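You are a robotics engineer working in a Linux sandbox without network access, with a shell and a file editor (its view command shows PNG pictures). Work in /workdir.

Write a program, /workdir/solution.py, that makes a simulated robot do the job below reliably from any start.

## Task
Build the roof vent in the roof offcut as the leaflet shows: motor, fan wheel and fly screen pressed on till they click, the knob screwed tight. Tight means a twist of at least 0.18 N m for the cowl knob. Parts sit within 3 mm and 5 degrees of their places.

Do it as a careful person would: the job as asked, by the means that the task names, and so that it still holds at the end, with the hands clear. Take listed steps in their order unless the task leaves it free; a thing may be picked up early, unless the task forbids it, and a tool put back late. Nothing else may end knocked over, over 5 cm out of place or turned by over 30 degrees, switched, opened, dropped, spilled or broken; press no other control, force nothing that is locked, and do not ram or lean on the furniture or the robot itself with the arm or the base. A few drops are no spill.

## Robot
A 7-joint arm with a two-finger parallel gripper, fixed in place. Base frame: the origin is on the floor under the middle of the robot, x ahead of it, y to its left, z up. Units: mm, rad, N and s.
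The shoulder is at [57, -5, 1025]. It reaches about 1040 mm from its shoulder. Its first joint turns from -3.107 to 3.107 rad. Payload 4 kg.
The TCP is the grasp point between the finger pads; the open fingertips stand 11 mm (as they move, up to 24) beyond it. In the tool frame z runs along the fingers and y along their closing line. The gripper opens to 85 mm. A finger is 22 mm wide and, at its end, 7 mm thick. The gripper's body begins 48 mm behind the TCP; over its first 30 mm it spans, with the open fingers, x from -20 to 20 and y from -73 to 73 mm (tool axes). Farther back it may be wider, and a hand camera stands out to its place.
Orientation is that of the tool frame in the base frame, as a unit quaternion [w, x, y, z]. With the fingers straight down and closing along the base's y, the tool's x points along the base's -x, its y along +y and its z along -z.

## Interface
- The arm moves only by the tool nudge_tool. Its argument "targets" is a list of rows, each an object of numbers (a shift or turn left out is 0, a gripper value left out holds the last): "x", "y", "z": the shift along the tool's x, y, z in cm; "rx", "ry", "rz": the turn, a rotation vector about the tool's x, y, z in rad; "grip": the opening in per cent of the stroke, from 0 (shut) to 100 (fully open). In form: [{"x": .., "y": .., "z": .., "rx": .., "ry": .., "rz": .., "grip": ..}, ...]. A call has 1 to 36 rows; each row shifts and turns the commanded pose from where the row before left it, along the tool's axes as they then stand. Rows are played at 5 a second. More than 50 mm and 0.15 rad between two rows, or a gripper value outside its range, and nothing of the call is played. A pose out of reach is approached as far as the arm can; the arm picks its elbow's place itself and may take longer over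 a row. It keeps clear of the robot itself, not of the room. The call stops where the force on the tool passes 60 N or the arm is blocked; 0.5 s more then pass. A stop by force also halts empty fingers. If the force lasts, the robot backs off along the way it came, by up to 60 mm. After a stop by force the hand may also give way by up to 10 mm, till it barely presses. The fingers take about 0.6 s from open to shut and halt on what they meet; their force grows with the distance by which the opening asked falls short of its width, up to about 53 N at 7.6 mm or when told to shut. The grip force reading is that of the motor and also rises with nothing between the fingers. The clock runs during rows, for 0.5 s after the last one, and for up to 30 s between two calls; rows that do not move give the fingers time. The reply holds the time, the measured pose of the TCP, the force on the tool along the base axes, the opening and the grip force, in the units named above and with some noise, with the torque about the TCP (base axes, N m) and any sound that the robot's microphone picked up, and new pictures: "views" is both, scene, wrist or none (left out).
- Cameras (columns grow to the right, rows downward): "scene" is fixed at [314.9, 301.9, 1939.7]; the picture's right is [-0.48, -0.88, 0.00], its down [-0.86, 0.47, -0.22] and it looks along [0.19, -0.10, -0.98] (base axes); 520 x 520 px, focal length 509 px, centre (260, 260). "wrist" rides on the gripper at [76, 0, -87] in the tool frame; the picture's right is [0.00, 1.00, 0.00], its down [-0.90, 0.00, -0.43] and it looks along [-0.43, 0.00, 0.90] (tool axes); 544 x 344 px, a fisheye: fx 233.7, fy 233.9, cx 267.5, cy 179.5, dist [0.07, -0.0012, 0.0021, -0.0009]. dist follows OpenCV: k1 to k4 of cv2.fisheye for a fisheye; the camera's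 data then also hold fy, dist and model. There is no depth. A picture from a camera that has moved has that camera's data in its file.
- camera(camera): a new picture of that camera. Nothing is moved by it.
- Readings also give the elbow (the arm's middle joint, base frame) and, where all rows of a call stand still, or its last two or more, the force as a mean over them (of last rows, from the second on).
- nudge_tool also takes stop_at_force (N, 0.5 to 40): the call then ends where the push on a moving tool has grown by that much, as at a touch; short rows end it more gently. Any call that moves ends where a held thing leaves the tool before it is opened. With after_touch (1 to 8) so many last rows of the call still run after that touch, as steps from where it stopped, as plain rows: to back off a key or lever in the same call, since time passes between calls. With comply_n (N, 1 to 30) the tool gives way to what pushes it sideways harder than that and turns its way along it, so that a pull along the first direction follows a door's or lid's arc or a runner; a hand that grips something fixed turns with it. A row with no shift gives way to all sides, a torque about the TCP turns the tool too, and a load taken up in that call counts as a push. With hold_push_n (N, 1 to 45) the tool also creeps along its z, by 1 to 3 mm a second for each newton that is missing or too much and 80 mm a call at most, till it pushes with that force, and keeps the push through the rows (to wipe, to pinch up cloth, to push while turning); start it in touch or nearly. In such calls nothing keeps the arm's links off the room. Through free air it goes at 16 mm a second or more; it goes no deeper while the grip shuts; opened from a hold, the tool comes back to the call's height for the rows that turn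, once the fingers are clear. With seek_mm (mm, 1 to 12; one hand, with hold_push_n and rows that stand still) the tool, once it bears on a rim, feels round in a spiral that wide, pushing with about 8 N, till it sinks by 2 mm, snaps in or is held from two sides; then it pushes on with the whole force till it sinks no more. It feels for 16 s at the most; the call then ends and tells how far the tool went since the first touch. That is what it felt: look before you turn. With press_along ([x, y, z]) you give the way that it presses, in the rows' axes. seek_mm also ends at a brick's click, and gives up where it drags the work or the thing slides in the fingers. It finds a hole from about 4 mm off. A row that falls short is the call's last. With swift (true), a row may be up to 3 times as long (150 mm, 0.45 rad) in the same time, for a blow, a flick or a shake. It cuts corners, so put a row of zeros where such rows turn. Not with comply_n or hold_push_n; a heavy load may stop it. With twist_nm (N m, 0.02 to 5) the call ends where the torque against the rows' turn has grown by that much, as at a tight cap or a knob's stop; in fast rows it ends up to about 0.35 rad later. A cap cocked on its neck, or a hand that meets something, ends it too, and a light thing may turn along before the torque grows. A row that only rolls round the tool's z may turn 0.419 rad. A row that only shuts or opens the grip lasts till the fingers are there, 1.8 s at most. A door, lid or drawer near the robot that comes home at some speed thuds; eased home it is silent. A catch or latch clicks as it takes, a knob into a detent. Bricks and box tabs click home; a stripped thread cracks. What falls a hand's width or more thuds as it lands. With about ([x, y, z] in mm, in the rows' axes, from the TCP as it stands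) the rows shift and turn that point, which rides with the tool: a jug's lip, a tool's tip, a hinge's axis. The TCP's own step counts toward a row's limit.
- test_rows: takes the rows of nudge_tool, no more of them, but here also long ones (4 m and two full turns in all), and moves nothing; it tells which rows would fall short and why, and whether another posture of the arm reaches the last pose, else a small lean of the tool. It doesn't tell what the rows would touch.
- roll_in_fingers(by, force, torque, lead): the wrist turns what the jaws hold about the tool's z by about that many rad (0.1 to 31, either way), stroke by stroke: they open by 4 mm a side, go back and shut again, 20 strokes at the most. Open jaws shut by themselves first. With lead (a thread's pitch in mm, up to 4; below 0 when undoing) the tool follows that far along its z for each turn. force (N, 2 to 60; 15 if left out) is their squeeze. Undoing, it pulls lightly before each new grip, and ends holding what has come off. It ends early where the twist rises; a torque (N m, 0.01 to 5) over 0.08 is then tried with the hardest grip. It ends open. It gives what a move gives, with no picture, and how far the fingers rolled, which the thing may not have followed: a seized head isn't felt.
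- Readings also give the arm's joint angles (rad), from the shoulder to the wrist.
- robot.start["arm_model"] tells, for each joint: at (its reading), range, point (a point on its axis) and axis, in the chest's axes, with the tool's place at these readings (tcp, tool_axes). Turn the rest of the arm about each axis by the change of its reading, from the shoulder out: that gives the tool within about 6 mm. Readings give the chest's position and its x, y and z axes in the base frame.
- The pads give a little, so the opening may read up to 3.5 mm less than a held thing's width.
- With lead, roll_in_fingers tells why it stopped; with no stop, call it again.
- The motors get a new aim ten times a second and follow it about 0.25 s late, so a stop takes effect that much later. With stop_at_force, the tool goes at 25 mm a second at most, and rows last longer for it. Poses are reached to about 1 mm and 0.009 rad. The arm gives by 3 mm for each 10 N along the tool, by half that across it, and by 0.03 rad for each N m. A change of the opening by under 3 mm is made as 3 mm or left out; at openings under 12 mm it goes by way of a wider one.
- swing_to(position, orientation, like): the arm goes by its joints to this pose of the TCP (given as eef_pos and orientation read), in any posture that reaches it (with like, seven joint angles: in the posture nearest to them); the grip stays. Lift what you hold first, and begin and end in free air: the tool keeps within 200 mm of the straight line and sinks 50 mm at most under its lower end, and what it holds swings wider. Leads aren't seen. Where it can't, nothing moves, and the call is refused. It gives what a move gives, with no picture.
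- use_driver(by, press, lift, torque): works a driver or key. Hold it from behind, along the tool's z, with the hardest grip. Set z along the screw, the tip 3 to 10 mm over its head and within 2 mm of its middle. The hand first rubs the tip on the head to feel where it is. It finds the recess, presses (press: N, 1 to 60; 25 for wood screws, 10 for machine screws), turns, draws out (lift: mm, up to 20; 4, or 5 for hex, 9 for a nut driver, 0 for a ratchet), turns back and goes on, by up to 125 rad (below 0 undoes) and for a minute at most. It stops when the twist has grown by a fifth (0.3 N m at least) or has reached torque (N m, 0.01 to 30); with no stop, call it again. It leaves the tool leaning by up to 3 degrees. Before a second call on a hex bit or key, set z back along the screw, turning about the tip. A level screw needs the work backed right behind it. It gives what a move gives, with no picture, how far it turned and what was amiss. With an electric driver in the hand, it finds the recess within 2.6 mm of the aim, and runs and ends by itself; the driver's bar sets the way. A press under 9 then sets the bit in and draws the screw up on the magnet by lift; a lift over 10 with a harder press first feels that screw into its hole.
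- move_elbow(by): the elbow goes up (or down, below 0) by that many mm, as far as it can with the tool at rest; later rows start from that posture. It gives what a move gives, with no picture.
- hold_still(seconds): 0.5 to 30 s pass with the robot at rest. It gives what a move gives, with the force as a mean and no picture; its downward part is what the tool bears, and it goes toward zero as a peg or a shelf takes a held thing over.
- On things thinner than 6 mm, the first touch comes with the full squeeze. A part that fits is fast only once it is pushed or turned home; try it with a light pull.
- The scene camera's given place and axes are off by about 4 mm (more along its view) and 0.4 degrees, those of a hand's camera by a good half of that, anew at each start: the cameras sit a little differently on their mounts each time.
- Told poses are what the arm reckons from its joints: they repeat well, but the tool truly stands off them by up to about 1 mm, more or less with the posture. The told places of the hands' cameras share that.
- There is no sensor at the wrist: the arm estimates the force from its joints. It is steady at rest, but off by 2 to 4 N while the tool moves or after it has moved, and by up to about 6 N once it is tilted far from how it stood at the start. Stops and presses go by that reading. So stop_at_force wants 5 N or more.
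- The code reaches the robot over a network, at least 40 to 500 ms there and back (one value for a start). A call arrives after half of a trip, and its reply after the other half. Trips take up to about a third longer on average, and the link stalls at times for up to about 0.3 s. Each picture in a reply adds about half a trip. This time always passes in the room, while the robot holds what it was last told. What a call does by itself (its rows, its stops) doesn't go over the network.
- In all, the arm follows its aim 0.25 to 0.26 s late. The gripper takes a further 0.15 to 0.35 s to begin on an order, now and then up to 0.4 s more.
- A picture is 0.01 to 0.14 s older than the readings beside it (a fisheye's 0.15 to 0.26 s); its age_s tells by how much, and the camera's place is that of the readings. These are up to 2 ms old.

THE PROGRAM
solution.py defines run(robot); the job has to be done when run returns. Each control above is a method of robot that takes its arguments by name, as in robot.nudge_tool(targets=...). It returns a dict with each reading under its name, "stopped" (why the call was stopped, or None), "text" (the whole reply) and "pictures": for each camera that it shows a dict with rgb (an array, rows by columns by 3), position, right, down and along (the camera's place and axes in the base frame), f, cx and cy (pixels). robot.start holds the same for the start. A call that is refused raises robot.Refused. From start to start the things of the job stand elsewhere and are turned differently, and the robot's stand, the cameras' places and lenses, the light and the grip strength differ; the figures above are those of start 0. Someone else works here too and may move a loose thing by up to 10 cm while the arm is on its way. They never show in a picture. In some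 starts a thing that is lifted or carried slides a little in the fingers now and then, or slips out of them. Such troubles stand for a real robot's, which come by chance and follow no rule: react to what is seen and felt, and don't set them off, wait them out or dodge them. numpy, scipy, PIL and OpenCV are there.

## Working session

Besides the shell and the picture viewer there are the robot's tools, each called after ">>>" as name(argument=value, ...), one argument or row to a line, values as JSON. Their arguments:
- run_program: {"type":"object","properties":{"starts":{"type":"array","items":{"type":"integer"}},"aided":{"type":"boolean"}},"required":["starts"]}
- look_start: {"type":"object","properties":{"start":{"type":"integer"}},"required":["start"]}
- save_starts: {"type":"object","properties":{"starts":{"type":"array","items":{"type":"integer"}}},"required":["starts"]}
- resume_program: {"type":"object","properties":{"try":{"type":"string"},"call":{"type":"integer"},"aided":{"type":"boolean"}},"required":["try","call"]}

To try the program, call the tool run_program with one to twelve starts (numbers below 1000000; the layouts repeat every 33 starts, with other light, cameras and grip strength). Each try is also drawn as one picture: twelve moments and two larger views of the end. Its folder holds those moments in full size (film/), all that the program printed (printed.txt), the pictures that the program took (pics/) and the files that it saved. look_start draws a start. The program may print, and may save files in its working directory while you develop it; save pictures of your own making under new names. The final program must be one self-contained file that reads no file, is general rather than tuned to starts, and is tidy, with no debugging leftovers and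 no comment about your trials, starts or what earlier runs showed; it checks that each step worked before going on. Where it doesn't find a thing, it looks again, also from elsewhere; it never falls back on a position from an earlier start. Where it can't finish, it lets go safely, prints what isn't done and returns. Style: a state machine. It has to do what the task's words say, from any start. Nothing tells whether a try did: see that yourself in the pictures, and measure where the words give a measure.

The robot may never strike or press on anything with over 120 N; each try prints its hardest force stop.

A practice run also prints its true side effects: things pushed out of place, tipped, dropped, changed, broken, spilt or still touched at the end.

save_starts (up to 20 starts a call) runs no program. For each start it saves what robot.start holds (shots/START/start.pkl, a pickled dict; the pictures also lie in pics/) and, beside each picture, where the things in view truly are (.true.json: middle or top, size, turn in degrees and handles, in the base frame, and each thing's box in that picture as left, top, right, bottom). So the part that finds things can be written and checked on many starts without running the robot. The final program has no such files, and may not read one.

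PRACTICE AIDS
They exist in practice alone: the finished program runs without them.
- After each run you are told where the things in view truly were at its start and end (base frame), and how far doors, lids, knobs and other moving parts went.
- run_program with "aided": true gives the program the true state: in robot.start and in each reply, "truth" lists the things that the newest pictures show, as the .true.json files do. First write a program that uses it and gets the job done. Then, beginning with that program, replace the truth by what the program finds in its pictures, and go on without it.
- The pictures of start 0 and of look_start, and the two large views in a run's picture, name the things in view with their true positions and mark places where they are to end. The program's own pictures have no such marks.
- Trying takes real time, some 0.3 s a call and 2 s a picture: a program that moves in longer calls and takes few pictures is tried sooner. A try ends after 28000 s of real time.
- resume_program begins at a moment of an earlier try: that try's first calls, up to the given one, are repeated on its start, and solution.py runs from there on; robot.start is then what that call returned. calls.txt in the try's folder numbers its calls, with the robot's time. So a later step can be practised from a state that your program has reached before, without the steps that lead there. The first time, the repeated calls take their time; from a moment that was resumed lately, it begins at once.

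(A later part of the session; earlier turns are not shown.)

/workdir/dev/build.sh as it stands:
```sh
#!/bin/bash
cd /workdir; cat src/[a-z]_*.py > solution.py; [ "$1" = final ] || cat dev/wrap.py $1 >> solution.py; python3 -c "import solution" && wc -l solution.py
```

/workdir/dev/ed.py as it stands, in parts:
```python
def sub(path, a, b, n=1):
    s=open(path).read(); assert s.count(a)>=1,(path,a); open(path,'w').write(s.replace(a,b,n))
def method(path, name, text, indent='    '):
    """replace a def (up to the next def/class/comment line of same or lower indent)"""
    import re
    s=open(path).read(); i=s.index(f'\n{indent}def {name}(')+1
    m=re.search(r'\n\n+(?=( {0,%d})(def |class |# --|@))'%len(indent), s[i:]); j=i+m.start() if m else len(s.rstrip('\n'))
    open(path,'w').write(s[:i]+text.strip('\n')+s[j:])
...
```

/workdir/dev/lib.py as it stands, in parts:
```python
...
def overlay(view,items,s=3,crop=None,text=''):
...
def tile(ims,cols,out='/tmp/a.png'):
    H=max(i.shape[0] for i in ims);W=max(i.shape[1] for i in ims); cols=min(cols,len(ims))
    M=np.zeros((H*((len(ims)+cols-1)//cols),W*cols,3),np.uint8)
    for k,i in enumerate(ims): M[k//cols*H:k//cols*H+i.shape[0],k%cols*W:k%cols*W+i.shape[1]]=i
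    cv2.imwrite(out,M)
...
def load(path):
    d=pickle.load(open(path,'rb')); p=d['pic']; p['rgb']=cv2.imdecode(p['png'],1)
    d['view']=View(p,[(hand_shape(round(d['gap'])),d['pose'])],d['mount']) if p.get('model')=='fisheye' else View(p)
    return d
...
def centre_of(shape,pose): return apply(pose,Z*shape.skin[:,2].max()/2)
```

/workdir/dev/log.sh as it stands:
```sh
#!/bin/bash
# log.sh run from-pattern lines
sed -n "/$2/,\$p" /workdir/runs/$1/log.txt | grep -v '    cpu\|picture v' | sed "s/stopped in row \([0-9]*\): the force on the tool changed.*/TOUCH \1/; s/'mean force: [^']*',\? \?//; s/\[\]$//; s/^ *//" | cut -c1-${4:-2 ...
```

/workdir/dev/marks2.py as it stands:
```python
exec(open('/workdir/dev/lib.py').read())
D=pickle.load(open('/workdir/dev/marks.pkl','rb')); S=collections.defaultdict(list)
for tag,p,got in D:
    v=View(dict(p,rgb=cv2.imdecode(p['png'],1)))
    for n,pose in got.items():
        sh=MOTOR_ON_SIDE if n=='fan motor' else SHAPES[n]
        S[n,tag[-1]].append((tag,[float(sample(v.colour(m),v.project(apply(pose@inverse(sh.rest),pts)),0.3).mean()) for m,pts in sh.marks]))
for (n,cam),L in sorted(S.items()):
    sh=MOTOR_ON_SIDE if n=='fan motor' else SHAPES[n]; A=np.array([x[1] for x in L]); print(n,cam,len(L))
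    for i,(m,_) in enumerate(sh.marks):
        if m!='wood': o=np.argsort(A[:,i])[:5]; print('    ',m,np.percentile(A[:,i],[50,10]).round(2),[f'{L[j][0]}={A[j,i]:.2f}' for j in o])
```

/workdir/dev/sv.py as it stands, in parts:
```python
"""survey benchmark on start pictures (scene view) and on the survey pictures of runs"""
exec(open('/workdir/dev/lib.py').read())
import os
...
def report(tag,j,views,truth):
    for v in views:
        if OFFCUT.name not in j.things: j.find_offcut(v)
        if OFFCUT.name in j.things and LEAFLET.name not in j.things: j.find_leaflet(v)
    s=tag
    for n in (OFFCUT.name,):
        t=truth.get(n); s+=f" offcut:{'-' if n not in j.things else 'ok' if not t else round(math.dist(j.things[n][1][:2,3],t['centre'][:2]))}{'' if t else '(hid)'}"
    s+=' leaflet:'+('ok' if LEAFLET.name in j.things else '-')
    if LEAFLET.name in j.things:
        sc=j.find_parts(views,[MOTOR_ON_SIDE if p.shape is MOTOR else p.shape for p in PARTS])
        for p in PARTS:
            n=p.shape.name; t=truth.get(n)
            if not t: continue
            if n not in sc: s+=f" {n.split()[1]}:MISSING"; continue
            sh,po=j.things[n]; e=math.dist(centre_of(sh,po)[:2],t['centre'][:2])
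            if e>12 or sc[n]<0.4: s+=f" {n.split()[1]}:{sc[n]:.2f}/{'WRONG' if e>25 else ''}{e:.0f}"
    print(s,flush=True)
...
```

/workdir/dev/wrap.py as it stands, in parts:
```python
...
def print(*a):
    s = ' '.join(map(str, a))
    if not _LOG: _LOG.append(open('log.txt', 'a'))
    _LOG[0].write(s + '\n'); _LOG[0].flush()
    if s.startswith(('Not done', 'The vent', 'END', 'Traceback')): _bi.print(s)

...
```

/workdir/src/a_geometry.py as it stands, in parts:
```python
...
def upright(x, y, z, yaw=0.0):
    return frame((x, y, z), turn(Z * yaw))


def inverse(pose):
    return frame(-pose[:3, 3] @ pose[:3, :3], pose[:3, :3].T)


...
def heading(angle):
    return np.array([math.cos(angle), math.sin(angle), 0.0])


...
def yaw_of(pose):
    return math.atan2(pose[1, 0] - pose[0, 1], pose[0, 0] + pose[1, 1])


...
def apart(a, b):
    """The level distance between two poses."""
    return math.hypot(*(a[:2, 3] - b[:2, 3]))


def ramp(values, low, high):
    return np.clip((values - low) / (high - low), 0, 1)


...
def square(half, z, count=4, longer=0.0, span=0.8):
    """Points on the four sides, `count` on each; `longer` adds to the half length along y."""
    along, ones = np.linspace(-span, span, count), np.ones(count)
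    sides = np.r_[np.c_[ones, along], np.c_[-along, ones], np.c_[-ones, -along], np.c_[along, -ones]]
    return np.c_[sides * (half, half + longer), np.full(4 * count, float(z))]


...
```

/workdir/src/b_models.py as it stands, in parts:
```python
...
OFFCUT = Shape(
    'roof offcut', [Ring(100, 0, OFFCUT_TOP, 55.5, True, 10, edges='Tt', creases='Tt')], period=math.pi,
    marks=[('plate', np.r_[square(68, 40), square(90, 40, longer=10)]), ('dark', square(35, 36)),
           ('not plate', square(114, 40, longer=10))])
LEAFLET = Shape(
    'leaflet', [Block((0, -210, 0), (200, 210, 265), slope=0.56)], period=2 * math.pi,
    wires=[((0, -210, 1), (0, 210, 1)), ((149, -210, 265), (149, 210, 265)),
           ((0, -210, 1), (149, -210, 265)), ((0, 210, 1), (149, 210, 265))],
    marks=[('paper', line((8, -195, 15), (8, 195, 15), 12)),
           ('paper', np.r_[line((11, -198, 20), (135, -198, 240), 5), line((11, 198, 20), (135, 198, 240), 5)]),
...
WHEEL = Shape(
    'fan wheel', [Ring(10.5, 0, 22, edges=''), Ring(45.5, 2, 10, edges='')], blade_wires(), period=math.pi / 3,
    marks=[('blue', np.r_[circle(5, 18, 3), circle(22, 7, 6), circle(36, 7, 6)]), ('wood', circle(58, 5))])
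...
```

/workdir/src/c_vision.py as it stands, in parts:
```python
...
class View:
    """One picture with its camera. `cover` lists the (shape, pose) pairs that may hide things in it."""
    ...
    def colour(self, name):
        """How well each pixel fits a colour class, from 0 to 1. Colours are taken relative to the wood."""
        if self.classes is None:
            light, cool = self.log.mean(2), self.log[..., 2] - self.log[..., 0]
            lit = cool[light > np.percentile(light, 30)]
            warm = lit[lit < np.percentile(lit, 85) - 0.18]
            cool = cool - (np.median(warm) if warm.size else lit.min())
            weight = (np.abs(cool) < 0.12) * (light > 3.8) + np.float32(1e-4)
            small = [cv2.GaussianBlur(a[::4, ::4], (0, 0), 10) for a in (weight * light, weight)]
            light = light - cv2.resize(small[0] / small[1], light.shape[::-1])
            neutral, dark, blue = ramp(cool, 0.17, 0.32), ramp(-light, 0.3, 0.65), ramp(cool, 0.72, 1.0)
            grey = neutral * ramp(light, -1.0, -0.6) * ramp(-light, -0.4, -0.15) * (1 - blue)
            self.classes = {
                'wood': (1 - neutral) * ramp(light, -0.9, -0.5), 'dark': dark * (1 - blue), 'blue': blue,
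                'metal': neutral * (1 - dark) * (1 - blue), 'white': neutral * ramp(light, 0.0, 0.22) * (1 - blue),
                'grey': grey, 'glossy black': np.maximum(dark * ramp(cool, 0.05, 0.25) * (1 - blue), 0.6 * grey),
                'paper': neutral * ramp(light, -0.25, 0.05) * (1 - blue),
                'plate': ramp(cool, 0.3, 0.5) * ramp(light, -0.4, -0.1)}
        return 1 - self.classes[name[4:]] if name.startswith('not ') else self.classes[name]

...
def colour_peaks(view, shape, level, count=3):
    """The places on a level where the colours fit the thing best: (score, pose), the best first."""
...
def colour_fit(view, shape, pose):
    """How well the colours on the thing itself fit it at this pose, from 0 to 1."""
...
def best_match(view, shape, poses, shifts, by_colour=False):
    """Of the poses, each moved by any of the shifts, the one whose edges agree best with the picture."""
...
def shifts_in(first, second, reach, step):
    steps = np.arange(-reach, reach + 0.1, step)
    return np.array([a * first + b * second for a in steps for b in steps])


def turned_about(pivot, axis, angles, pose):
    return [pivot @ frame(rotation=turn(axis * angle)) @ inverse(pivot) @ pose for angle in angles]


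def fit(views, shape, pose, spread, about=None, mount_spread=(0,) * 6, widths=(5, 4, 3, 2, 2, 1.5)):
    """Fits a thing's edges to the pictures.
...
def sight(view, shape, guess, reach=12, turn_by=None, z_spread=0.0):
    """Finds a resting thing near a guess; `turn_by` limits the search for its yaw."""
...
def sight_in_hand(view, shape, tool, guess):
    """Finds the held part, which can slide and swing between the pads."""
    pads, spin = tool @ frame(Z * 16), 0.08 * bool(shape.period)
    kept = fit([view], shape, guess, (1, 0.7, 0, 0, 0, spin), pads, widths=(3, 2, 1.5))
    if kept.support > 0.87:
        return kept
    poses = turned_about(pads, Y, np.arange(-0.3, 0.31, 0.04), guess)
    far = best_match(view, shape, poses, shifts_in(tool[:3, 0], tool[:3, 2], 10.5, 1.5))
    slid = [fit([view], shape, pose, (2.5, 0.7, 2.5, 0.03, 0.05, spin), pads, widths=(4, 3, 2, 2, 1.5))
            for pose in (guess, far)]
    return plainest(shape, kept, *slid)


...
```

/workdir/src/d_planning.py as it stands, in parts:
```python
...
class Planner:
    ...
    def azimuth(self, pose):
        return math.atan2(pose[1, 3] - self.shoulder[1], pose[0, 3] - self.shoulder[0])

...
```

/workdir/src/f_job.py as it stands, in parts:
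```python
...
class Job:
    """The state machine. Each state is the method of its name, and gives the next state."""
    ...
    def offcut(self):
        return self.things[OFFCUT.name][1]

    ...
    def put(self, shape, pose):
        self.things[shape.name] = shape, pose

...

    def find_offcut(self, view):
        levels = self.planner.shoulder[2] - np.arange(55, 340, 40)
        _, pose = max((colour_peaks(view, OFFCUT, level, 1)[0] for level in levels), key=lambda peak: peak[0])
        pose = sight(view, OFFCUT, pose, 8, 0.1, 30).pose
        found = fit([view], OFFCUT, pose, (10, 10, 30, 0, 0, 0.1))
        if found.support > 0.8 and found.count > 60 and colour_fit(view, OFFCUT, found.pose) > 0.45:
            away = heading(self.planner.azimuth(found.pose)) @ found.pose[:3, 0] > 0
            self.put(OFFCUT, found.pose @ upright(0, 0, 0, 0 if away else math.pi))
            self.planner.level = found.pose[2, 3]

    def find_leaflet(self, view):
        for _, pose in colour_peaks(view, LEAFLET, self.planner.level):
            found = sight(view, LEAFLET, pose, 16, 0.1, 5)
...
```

```bash
cd /workdir; cat > /tmp/e.py <<'E'
exec(open('/workdir/dev/ed.py').read())
sub(M,"('dark', square(35, 36))","('dim', square(35, 36))")
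sub(V,"""                'plate': ramp(cool, 0.3, 0.5) * ramp(light, -0.4, -0.1)}""","""                'plate': ramp(cool, 0.3, 0.5) * ramp(light, -0.4, -0.1), 'dim': ramp(-light, -0.05, 0.35)}""")
method(J,'find_offcut','''
def find_offcut(self, view):
    """The offcut also tells the bench's height, which is not known before."""
    peaks = [colour_peaks(view, OFFCUT, level, 1)[0] for level in self.planner.shoulder[2] - np.arange(55, 340, 40)]
    for _, pose in sorted(peaks, key=lambda peak: -peak[0])[:4]:
        found = fit([view], OFFCUT, sight(view, OFFCUT, pose, 8, 0.1, 30).pose, (10, 10, 30, 0, 0, 0.1))
        if found.support > 0.8 and found.count > 60 and colour_fit(view, OFFCUT, found.pose) > 0.3:
            away = heading(self.planner.azimuth(found.pose)) @ found.pose[:3, 0] > 0
            self.put(OFFCUT, found.pose @ upright(0, 0, 0, 0 if away else math.pi))
            self.planner.level = found.pose[2, 3]
            return
''',4)
E
cat dev/ed.py; python3 /tmp/e.py; python3 dev/marks2.py | tr -d "'" | grep -A3 offcut; grep -n -A14 "def find_offcut" src/f_job.py
(python3 dev/sv.py shots 0 > /tmp/sv0.txt &  python3 dev/sv.py shots 1 > /tmp/sv1.txt; wait); cat /tmp/sv0.txt /tmp/sv1.txt | sort -n | grep -E "offcut:-|leaflet:-|offcut:[0-9]*[2-9][0-9]" | cut -c1-60 | tr '\n' ';'
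```

```text
def sub(path, a, b, n=1):
    s=open(path).read(); assert s.count(a)>=1,(path,a); open(path,'w').write(s.replace(a,b,n))
def method(path, name, text, indent='    '):
    """replace a def (up to the next def/class/comment line of same or lower indent)"""
    import re
    s=open(path).read(); i=s.index(f'\n{indent}def {name}(')+1
    m=re.search(r'\n\n+(?=( {0,%d})(def |class |# --|@))'%len(indent), s[i:]); j=i+m.start() if m else len(s.rstrip('\n'))
    open(path,'w').write(s[:i]+text.strip('\n')+s[j:])
G,M,V,P,A,J=['/workdir/src/'+n for n in ('a_geometry.py','b_models.py','c_vision.py','d_planning.py','e_arm.py','f_job.py')]
roof offcut s 59
     plate [1.   0.99] [347s=0.91, 6s=0.92, 379s=0.94, 349s=0.95, 365s=0.97]
     dim [1.   0.98] [313s=0.75, 310s=0.88, 393s=0.91, 323s=0.92, 379s=0.94]
     not plate [0.98 0.8 ] [379s=0.49, 308s=0.69, 52s=0.74, 49s=0.77, 323s=0.77]
roof offcut w 20
     plate [1.   0.97] [380w=0.88, 327w=0.95, 360w=0.97, 1w=1.00, 312w=1.00]
     dim [1.   0.65] [317w=0.61, 26w=0.63, 359w=0.65, 380w=0.79, 1w=0.88]
     not plate [0.87 0.8 ] [8w=0.74, 19w=0.78, 380w=0.80, 323w=0.80, 312w=0.82]
85:    def find_offcut(self, view):
86-        levels = self.planner.shoulder[2] - np.arange(55, 340, 40)
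87-        _, pose = max((colour_peaks(view, OFFCUT, level, 1)[0] for level in levels), key=lambda peak: peak[0])
88-        pose = sight(view, OFFCUT, pose, 8, 0.1, 30).pose
89-        found = fit([view], OFFCUT, pose, (10, 10, 30, 0, 0, 0.1))
90-        if found.support > 0.8 and found.count > 60 and colour_fit(view, OFFCUT, found.pose) > 0.45:
91-            away = heading(self.planner.azimuth(found.pose)) @ found.pose[:3, 0] > 0
92-            self.put(OFFCUT, found.pose @ upright(0, 0, 0, 0 if away else math.pi))
93-            self.planner.level = found.pose[2, 3]
94-
95-    def find_leaflet(self, view):
96-        for _, pose in colour_peaks(view, LEAFLET, self.planner.level):
97-            found = sight(view, LEAFLET, pose, 16, 0.1, 5)
98-            if found.support > 0.55 and found.count > 30 and apart(found.pose, self.offcut) < 400:
99-                self.put(LEAFLET, found.pose)
1 offcut:- leaflet:-;9 offcut:- leaflet:-;19 offcut:- leaflet:-;35 offcut:- leaflet:-;38 offcut:- leaflet:-;39 offcut:- leaflet:-;44 offcut:- leaflet:-;52 offcut:- leaflet:-;318 offcut:ok(hid) leaflet:-;319 offcut:- leaflet:-;320 offcut:- leaflet:-;323 offcut:3 leaflet:-;329 offcut:- leaflet:-;335 offcut:- leaflet:-;343 offcut:- leaflet:-;346 offcut:- leaflet:-;353 offcut:- leaflet:-;358 offcut:- leaflet:-;379 offcut:- leaflet:-;382 offcut:- leaflet:-;Traceback (most recent call last):
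  File "/tmp/e.py", line 4, in <module>
    method(J,'find_offcut','''
    ~~~~~~^^^^^^^^^^^^^^^^^^^^
    def find_offcut(self, view):
    ^^^^^^^^^^^^^^^^^^^^^^^^^^^^
    ...<8 lines>...
                return
                ^^^^^^
    ''',4)
    ^^^^^^
  File "<string>", line 6, in method
ValueError: substring not found
```

```bash
cd /workdir; cat > /tmp/e.py <<'E'
exec(open('/workdir/dev/ed.py').read())
method(J,'find_offcut','''
    def find_offcut(self, view):
        """Seeks the offcut on many levels; it tells the bench's height."""
        peaks = [colour_peaks(view, OFFCUT, level, 1)[0] for level in self.planner.shoulder[2] - np.arange(55, 340, 40)]
        for _, pose in sorted(peaks, key=lambda peak: -peak[0])[:4]:
            found = fit([view], OFFCUT, sight(view, OFFCUT, pose, 8, 0.1, 30).pose, (10, 10, 30, 0, 0, 0.1))
            if found.support > 0.8 and found.count > 60 and colour_fit(view, OFFCUT, found.pose) > 0.3:
                away = heading(self.planner.azimuth(found.pose)) @ found.pose[:3, 0] > 0
                self.put(OFFCUT, found.pose @ upright(0, 0, 0, 0 if away else math.pi))
                self.planner.level = found.pose[2, 3]
                return
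''')
E
python3 /tmp/e.py
(python3 dev/sv.py shots 0 > /tmp/sv0.txt &  python3 dev/sv.py shots 1 > /tmp/sv1.txt; wait); cat /tmp/sv0.txt /tmp/sv1.txt | sort -n | grep -E "offcut:-|leaflet:-|offcut:[0-9]*[2-9][0-9]" | cut -c1-60 | tr '\n' ';'
python3 - <<'E'
exec(open('/workdir/dev/lib.py').read())
ks=[int(l.split()[0]) for f in('/tmp/sv0.txt','/tmp/sv1.txt') for l in open(f) if 'leaflet:-' in l]
ims=[]
for k in ks[:24]:
    im=cv2.resize(cv2.imread(f'/workdir/shots/{k}/pics/000_scene.png'),(300,300),interpolation=cv2.INTER_AREA); cv2.putText(im,str(k),(4,14),0,.5,(0,255,255)); ims.append(im)
tile(ims,6)
E
```

```text
1 offcut:- leaflet:-;9 offcut:- leaflet:-;19 offcut:- leaflet:-;35 offcut:- leaflet:-;38 offcut:- leaflet:-;39 offcut:- leaflet:-;318 offcut:ok(hid) leaflet:-;319 offcut:- leaflet:-;320 offcut:- leaflet:-;323 offcut:3 leaflet:-;329 offcut:- leaflet:-;343 offcut:- leaflet:-;346 offcut:- leaflet:-;353 offcut:- leaflet:-;358 offcut:- leaflet:-;382 offcut:- leaflet:-;
```

View /tmp/a.png

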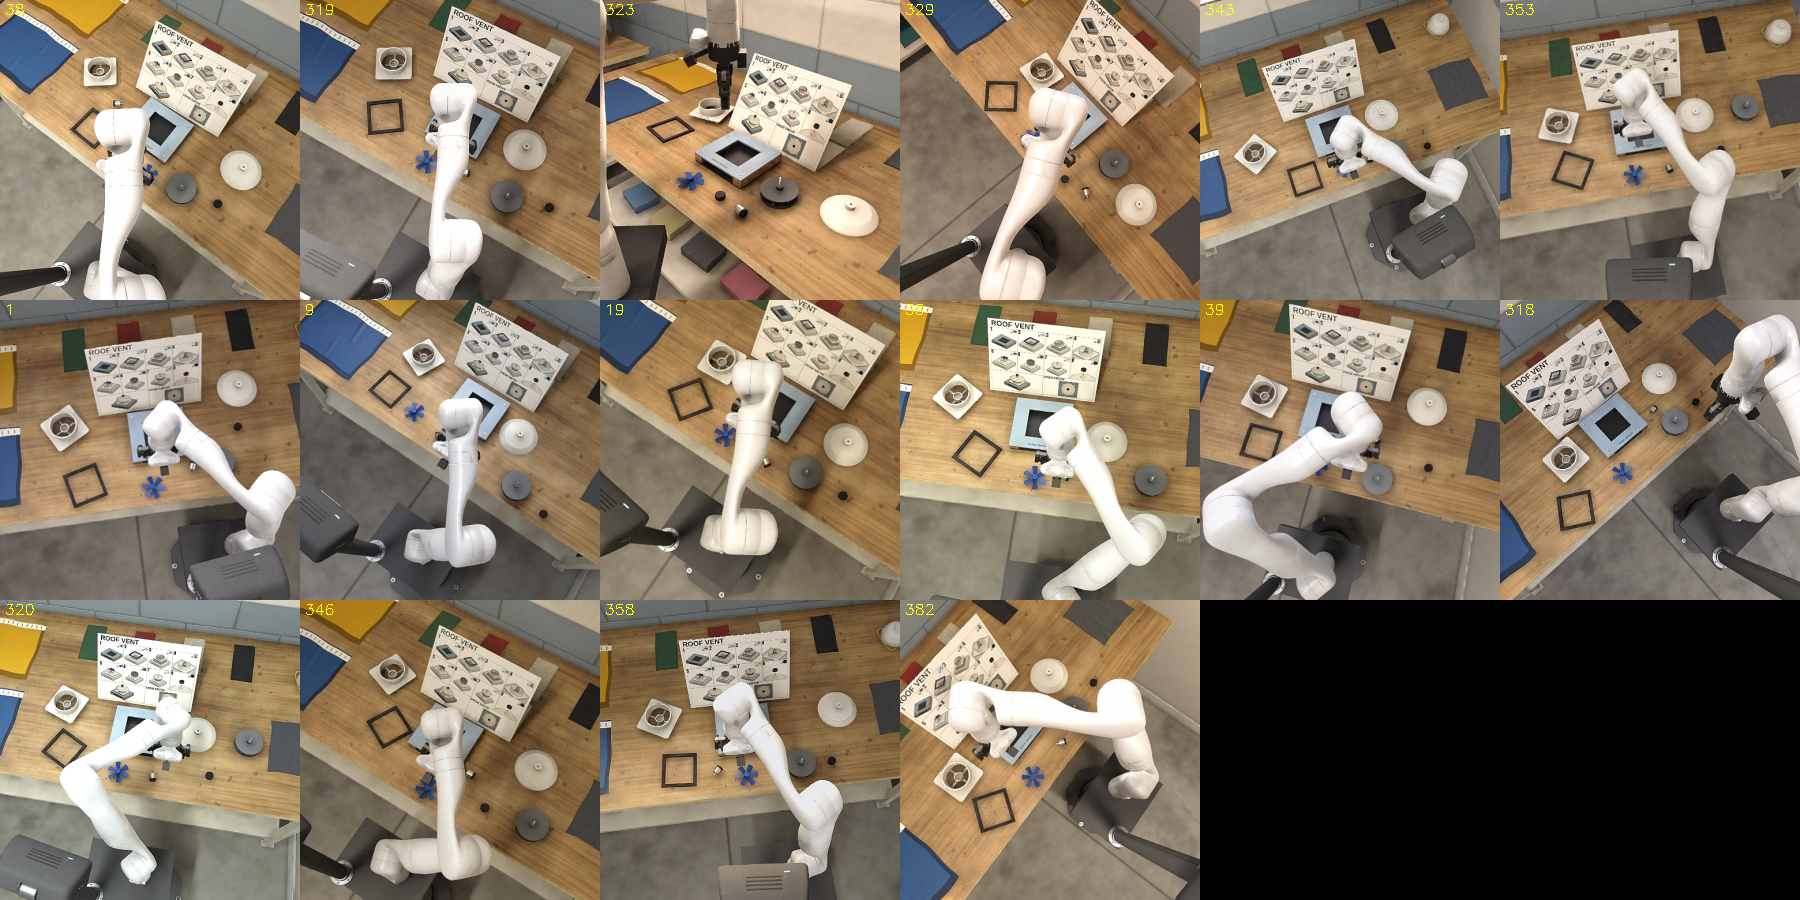

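```bash
cd /workdir; cat > dev/t11.py <<'E'
exec(open('/workdir/dev/lib.py').read())
ims=[]
for k in (318,323):
    st=pickle.load(open(f'/workdir/shots/{k}/start.pkl','rb')); view=View(st['pictures']['scene'])
    class R: start=st
    j=Job(R); j.find_offcut(view); print(k,j.offcut[:3,3],view.eye)
    it=[]
    for sc,pose in colour_peaks(view,LEAFLET,j.planner.level):
        g=sight(view,LEAFLET,pose,16,.1,5); print('     leaflet',round(sc,2),pose[:3,3],round(math.degrees(yaw_of(pose))),g.pose[:3,3],round(math.degrees(yaw_of(g.pose))),round(g.support,2),g.count); it.append((LEAFLET,g.pose))
    ims.append(overlay(view,it[:1],1)); ims.append((np.dstack([view.colour(k) for k in('paper','paper','wood')])*255).astype(np.uint8))
tile(ims,4)
E
python3 dev/t11.py
```

```text
318 [662.99 154.36 849.85] [ 266.2  303.7 1902.6]
     leaflet 0.42 [747.   145.   849.85] 11 [767.05 153.85 842.67] 4 0.38 56
     leaflet 0.34 [837.   373.   849.85] -84 [844.18 366.78 853.4 ] -83 0.46 56
     leaflet 0.29 [372.   157.   849.85] 0 [374.54 158.65 858.72] -1 0.5 56
323 [398.36 400.94 850.47] [ 410.1 -568.  1576. ]
     leaflet 0.44 [522.   430.   850.47] 53 [530.73 413.13 855.55] 54 0.46 56
     leaflet 0.19 [222.   721.   850.47] 59 [204.28 720.44 857.87] 59 0.46 56
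     leaflet 0.18 [624.   214.   850.47] -137 [639.88 191.9  855.24] -142 0.48 56
```

View /tmp/a.png

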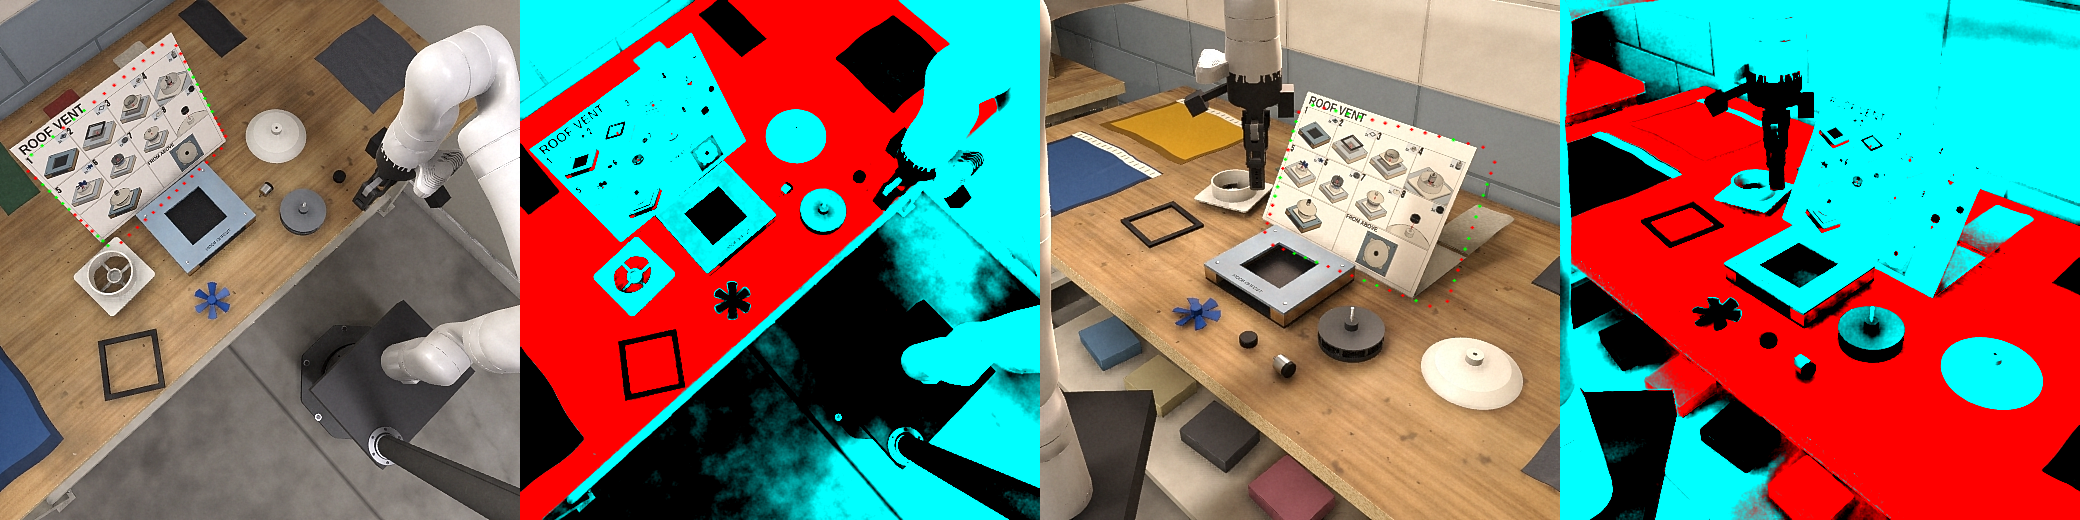

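```bash
cd /workdir; cat > /tmp/e.py <<'E'
exec(open('/workdir/dev/ed.py').read())
method(J,'find_leaflet','''
    def find_leaflet(self, view):
        for _, pose in colour_peaks(view, LEAFLET, self.planner.level, 2):
            found = sight(view, LEAFLET, pose, 56, 0.25)
            found = fit([view], LEAFLET, found.pose, (5, 5, 5, 0, 0, 0.03))
            if found.support > 0.7 and found.count > 30 and apart(found.pose, self.offcut) < 400:
                self.put(LEAFLET, found.pose)
                return
''')
E
python3 /tmp/e.py; cat > dev/t12.py <<'E'
exec(open('/workdir/dev/lib.py').read())
import os
st=pickle.load(open('/workdir/shots/0/start.pkl','rb'))
class R: start=st
def cases():
    for k in sorted(map(int,os.listdir('/workdir/shots'))):
        yield str(k),[View(pickle.load(open(f'/workdir/shots/{k}/start.pkl','rb'))['pictures']['scene'])]
    for r in sorted(glob.glob('/workdir/runs/02[4-9]*')):
        if os.path.exists(r+'/v002.pkl'):
            ds=[load(r+f'/v00{i}.pkl') for i in (1,2,3,4)]; yield r[-12:],[d['view'] for d in ds if d['state']=='survey']
n=0;t0=time.time();miss=[]
for i,(tag,views) in enumerate(cases()):
    if i%2!=int(sys.argv[1]): continue
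    j=Job(R)
    for v in views:
        if OFFCUT.name not in j.things: j.find_offcut(v)
    if OFFCUT.name not in j.things: miss.append(tag); continue
    for k,v in enumerate(views):
        j.things.pop(LEAFLET.name,0); j.find_leaflet(v); n+=1
        if LEAFLET.name not in j.things: miss.append(f"{tag}/L{'sw'[k%2]}"); continue
        o=inverse(j.offcut)@j.things[LEAFLET.name][1]
        if not(110<o[0,3]<160 and abs(o[1,3])<35 and abs(yaw_of(o))<0.08): print(tag,k,o[:3,3],yaw_of(o))
print(n,time.time()-t0,' '.join(miss))
E
python3 dev/t12.py 0 & python3 dev/t12.py 1; wait
```

```text
33 0 [136.12 -69.9    1.91] 0.0009050200614756085
330 0 [136.25 -70.39   1.42] 0.004370681434872035
354 0 [129.88  91.76   0.94] -0.027946823209243257
362 0 [136.47  40.31   1.  ] 0.006469710252026201
396 0 [136.11 -70.17   2.21] 0.0015423236155432324
025_start132 0 [136.51 -69.62   1.08] 0.0013591483138680382
121 193.18170642852783 1 9 19 35 39 320 346 358 382 024_start112/Lw 024_start114/Lw 024_start116/Lw 024_start118/Lw 024_start120/Lw 024_start122/Lw 025_start124/Lw 025_start126/Lw 025_start128/Lw 025_start132/Lw 025_start134/Lw 026_start134 027_start137/Lw 027_start139/Lw 027_start141/Lw 027_start143/Lw 027_start166/Lw 028_start200/Lw 028_start202/Lw 028_start204/Lw 028_start206/Lw 028_start208/Lw 028_start210/Lw
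0 0 [136.67 -70.35   0.64] -9.109186130647995e-05
24 0 [129.33  92.03   3.39] -0.03188588637961109
32 0 [136.13  40.24   1.18] 0.013115716480047956
321 0 [128.87  92.15   3.36] -0.026723765881556713
363 0 [136.37 -70.86   1.69] 0.004438321347459258
387 0 [129.51  91.51  -0.54] -0.03386553923607437
395 0 [136.23  40.69   1.83] 0.012407222721560626
024_start123 0 [129.72  91.86   1.62] -0.028243492466218763
025_start131 0 [136.39  40.32   1.6 ] 0.011427314791643044
128 197.010968208313 38 319 329 343 353 024_start113/Lw 024_start115/Lw 024_start117/Lw 024_start119/Lw 024_start121/Lw 024_start123/Lw 025_start125/Lw 025_start127/Lw 025_start129/Lw 025_start131/Lw 025_start133/Lw 025_start135/Lw 027_start136/Lw 027_start138/Lw 027_start140/Lw 027_start142/Lw 027_start144/Lw 027_start146/Lw 028_start199/Lw 028_start201/Lw 028_start203/Lw 028_start205/Lw 028_start207/Lw 028_start209/Lw
```

```bash
cd /workdir; dev/log.sh 028_start201 '== grasp fan wheel' 26 210; echo; dev/log.sh 028_start202 '== align fan motor' 34 230
```

```text
== grasp fan wheel t292 call 171
[172] t294 nudge 4  p[497.4, 166.5, 885.0] F[0.4, 0.3, 1.4] gap 38.4 q[0.5, 0.5, 0.2, 1.7, -0.1, 0.9, 0.1]  
[173] t296 nudge 1 g0  p[497.4, 166.5, 885.0] F[0.3, 0.5, 1.5] gap 22.0 q[0.5, 0.5, 0.2, 1.7, -0.1, 0.9, 0.1]  
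[174] t297 nudge 6  p[497.2, 166.8, 905.3] F[-0.6, 1.3, -0.4] gap 22.0 q[0.5, 0.5, 0.2, 1.7, -0.1, 1.0, 0.1]  
fit fan wheel sup 0.94/64 c[498.2 166.9 881. ] yaw 51.8 tilt 0.0 | true [498.0, 167.0, 881.0] yaw 112.0 tilt 0 err [ 0.2 -0.1 -0. ]
== carry fan wheel t297 call 175
[176] t301 nudge 15  p[713.9, 149.4, 978.5] F[-1.7, 0.1, 1.2] gap 21.6 q[0.3, 1.0, 0.2, 0.4, -0.2, 1.7, 0.1]  
== align fan wheel t301 call 176
fit roof offcut sup 1.00/41 c[715.7 149.3 869.6] yaw -0.1 tilt 0.0 | true [715.0, 150.0, 870.0] yaw -90.0 tilt 0 err [ 0.7 -0.7 -0.4]
fit fan wheel sup 0.23/64 c[715.1 149.8 954.2] yaw 44.8 tilt 0.4 | true [714.0, 150.0, 954.0] yaw 113.0 tilt 0 err [ 1.1 -0.2  0.2]
fit fan wheel sup 0.33/64 c[715.3 149.9 953.1] yaw 45.5 tilt 0.2 | true [714.0, 150.0, 954.0] yaw 113.0 tilt 0 err [ 1.3 -0.1 -0.9]
fit fan wheel sup 0.40/70 c[722.5 151.2 955. ] yaw 45.5 tilt 1.3 | true [714.0, 150.0, 954.0] yaw 113.0 tilt 0 err [8.5 1.2 1. ]
fan wheel: it sits badly in the fingers
== put_aside fan wheel t301 call 177
[178] t305 nudge 14  p[685.3, 342.5, 915.8] F[0.0, 0.4, -0.1] gap 21.6 q[0.5, 1.2, 0.2, 0.3, -0.2, 1.6, -0.2]  
[179] t308 nudge 14 {'stop_at_force': 6} p[684.9, 342.4, 885.2] F[0.4, -0.4, 2.2] gap 21.6 q[0.5, 1.1, 0.2, 0.4, -0.2, 1.5, -0.2] TOUCH 10
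[180] t309 nudge 1 g35  p[684.9, 342.4, 885.2] F[0.3, -0.6, 1.7] gap 34.4 q[0.5, 1.1, 0.2, 0.4, -0.2, 1.5, -0.2]  
[181] t311 nudge 7  p[684.8, 342.9, 945.5] F[-0.3, -0.4, 0.5] gap 34.4 q[0.5, 1.1, 0.2, 0.3, -0.2, 1.6, -0.2]  
== locate fan wheel t311 call 181
[182] t313 nudge 1 g85  p[684.8, 342.9, 945.3] F[-0.4, -0.3, 0.4] gap 85.3 q[0.5, 1.1, 0.2, 0.3, -0.2, 1.6, -0.2]  
[183] t316 nudge 15  p[685.5, 342.1, 1018.1] F[-1.0, 1.1, -1.3] gap 85.3 q[0.6, 1.0, 0.3, 0.4, -0.3, 1.6, -1.1]  
[185] t320 nudge 16  p[685.1, 341.9, 1017.9] F[-1.0, 0.8, -0.4] gap 85.3 q[0.5, 1.0, 0.2, 0.4, -0.1, 1.6, 0.0]  
[187] t324 nudge 16  p[685.5, 342.0, 1019.1] F[-0.8, 1.4, 1.3] gap 85.3 q[0.5, 1.0, -0.0, 0.4, 0.0, 1.6, 1.2]  
FOUND v049 APPROACH c[686.6 342.6 860.7] yaw -6.3 tilt 0.0 | true [686.0, 343.0, 861.0] yaw 114.0 tilt 0 err [ 0.6 -0.4 -0.3]
== approach fan wheel t324 call 188
[189] t338 nudge 1 g55  p[685.5, 342.0, 1019.1] F[-0.8, 1.4, 1.3] gap 55.2 q[0.5, 1.0, -0.0, 0.4, 0.0, 1.6, 1.2]  

== align fan motor t287 call 129
fit roof offcut sup 1.00/38 c[665.2 250.  870.2] yaw 0.1 tilt 0.0 | true [665.0, 250.0, 870.0] yaw -90.0 tilt 0 err [0.2 0.  0.2]
fit fan motor sup 0.86/74 c[664.6 250.5 964.2] yaw 44.9 tilt 0.1 | true [663.0, 250.0, 962.0] yaw -124.0 tilt 2 err [1.6 0.5 2.2]
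fit fan motor sup 0.89/73 c[664.8 250.6 964.9] yaw 44.9 tilt 0.3 | true [663.0, 250.0, 962.0] yaw -124.0 tilt 2 err [1.8 0.6 2.9]
fit fan motor sup 0.89/73 c[664.9 250.7 965.3] yaw 44.9 tilt 0.4 | true [663.0, 250.0, 962.0] yaw -124.0 tilt 2 err [1.9 0.7 3.3]
[131] t291 nudge 8  p[660.8, 248.6, 944.9] F[-1.3, 0.6, -0.2] gap 27.9 q[0.2, 0.8, -0.5, 1.1, 0.4, 1.2, -0.1]  
fit roof offcut sup 1.00/34 c[664.9 250.2 870.2] yaw 0.1 tilt 0.0 | true [665.0, 250.0, 870.0] yaw -90.0 tilt 0 err [-0.1  0.2  0.2]
fit fan motor sup 0.85/75 c[664.1 250.5 928. ] yaw 44.9 tilt 0.1 | true [663.0, 250.0, 926.0] yaw -124.0 tilt 2 err [1.1 0.5 2. ]
fit fan motor sup 0.92/73 c[664.4 250.6 928.8] yaw 44.8 tilt 0.9 | true [663.0, 250.0, 926.0] yaw -124.0 tilt 2 err [1.4 0.6 2.8]
fit fan motor sup 0.73/71 c[656.1 245.8 917.4] yaw 44.2 tilt 18.7 | true [663.0, 250.0, 926.0] yaw -124.0 tilt 2 err [-6.9 -4.2 -8.6]
[133] t294 nudge 4  p[660.9, 248.6, 942.3] F[-1.7, 0.2, 0.3] gap 27.9 q[0.2, 0.8, -0.5, 1.0, 0.4, 1.2, -0.1]  
== set_down fan motor t294 call 133
[134] t297 nudge 12 {'stop_at_force': 6} p[661.7, 249.2, 928.7] F[-2.0, 0.2, 1.9] gap 27.9 q[0.2, 0.8, -0.5, 1.1, 0.4, 1.1, -0.1] TOUCH 11
[135] t299 nudge 5 {'stop_at_force': 9} p[661.5, 249.0, 928.6] F[-2.1, -0.2, 2.3] gap 27.9 q[0.2, 0.8, -0.5, 1.1, 0.4, 1.1, -0.1] TOUCH 5
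[136] t316 nudge 5 {'hold_push_n': 10, 'seek_mm': 4} p[663.1, 248.5, 928.4] F[-0.4, 4.2, 7.2] gap 27.6 q[0.2, 0.8, -0.5, 1.1, 0.3, 1.1, -0.0]  ['the tool went since the first touch: [1.5, -0.7, -0.4]']
[137] t318 nudge 5 {'hold_push_n': 2} p[662.5, 247.4, 928.6] F[0.5, 4.6, 1.2] gap 27.6 q[0.2, 0.8, -0.5, 1.1, 0.3, 1.1, -0.0]  
[138] t321 nudge 7  p[663.4, 244.3, 945.3] F[-1.9, -1.2, -1.3] gap 27.6 q[0.2, 0.8, -0.5, 1.0, 0.3, 1.2, 0.0]  
fan motor: it did not go onto its seat
== align fan motor t321 call 138
fit roof offcut sup 0.97/35 c[665.  249.9 870.1] yaw 0.1 tilt 0.0 | true [665.0, 250.0, 870.0] yaw -90.0 tilt 0 err [ 0.  -0.1  0.1]
fit fan motor sup 0.85/74 c[666.4 246.2 928.3] yaw 47.3 tilt 0.2 | true [665.0, 245.0, 926.0] yaw -119.0 tilt 3 err [1.4 1.2 2.3]
fit fan motor sup 0.82/74 c[666.7 246.3 929. ] yaw 47.4 tilt 1.0 | true [665.0, 245.0, 926.0] yaw -119.0 tilt 3 err [1.7 1.3 3. ]
fit fan motor sup 0.79/63 c[659.4 241.3 918.4] yaw 46.9 tilt 21.3 | true [665.0, 245.0, 926.0] yaw -119.0 tilt 3 err [-5.6 -3.7 -7.6]
[140] t324 nudge 5  p[660.4, 248.7, 944.9] F[-1.3, -0.6, -1.1] gap 27.6 q[0.2, 0.8, -0.4, 1.1, 0.3, 1.2, -0.0]  
fit roof offcut sup 1.00/34 c[665.  250.1 870.2] yaw 0.1 tilt 0.0 | true [665.0, 250.0, 870.0] yaw -90.0 tilt 0 err [-0.   0.1  0.2]
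fit fan motor sup 0.84/74 c[663.8 250.4 928. ] yaw 47.4 tilt 0.2 | true [663.0, 250.0, 926.0] yaw -119.0 tilt 4 err [0.8 0.4 2. ]
fit fan motor sup 0.84/73 c[664.1 250.6 928.7] yaw 47.4 tilt 1.1 | true [663.0, 250.0, 926.0] yaw -119.0 tilt 4 err [1.1 0.6 2.7]
fit fan motor sup 0.82/74 c[664.1 250.7 928.9] yaw 47.4 tilt 1.1 | true [663.0, 250.0, 926.0] yaw -119.0 tilt 4 err [1.1 0.7 2.9]
[142] t327 nudge 4  p[661.3, 248.5, 941.9] F[-2.4, -1.4, -0.1] gap 27.6 q[0.2, 0.8, -0.5, 1.0, 0.3, 1.2, -0.0]  
== set_down fan motor t327 call 142
[143] t330 nudge 12 {'stop_at_force': 6} p[661.7, 249.3, 928.7] F[-2.8, -0.5, 0.6] gap 27.6 q[0.2, 0.8, -0.4, 1.1, 0.3, 1.1, -0.0] TOUCH 11
[144] t332 nudge 5 {'stop_at_force': 9} p[661.7, 249.0, 928.7] F[-2.5, -0.7, 2.0] gap 27.6 q[0.2, 0.8, -0.4, 1.1, 0.3, 1.1, -0.0] TOUCH 5
[145] t341 nudge 5 {'hold_push_n': 10, 'seek_mm': 4} p[663.7, 250.1, 928.6] F[-2.0, -2.0, -0.4] gap 27.6 q[0.2, 0.8, -0.4, 1.0, 0.3, 1.2, -0.0] stopped in row 5: it sank and bears again, or is held from two sides; the commanded po
[146] t343 nudge 5 {'hold_push_n': 2} p[663.9, 250.0, 928.6] F[-1.7, -1.9, 1.4] gap 27.6 q[0.2, 0.8, -0.4, 1.0, 0.3, 1.2, -0.0]  
```

```bash
cd /workdir; cat > /tmp/e.py <<'E'
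exec(open('/workdir/dev/ed.py').read())
sub(V,"""    far = best_match(view, shape, poses, shifts_in(tool[:3, 0], tool[:3, 2], 10.5, 1.5))
""","""    if shape is WHEEL:      # its round hub can also spin there
        poses += turned_about(guess, Z, np.arange(-0.52, 0.52, 0.04), guess)
    far = best_match(view, shape, poses, shifts_in(tool[:3, 0], tool[:3, 2], 10.5, 1.5))
""")
E
python3 /tmp/e.py; python3 - <<'E'
exec(open('/workdir/dev/lib.py').read())
for f in sorted(glob.glob('/workdir/runs/028_start201/v04*.pkl')):
    d=load(f)
    if d['state']=='align' and d['part']=='fan wheel':
        s=sight_in_hand(d['view'],WHEEL,d['pose'],d['pose']@d['held']); print(f,s.support,centre_of(WHEEL,s.pose),math.degrees(yaw_of(s.pose)),d['truth']['fan wheel'])
E
dev/build.sh
```

```text
/workdir/runs/028_start201/v046.pkl 0.8548387096774194 [715.39 149.35 954.94] 53.335729436003405 {'name': 'fan wheel', 'centre': [714.0, 150.0, 954.0], 'size': [92.0, 86.0, 22.0], 'yaw': 113.0, 'tilt': 0, 'foot_top_z': [943.0, 966.0]}
1861 solution.py
```

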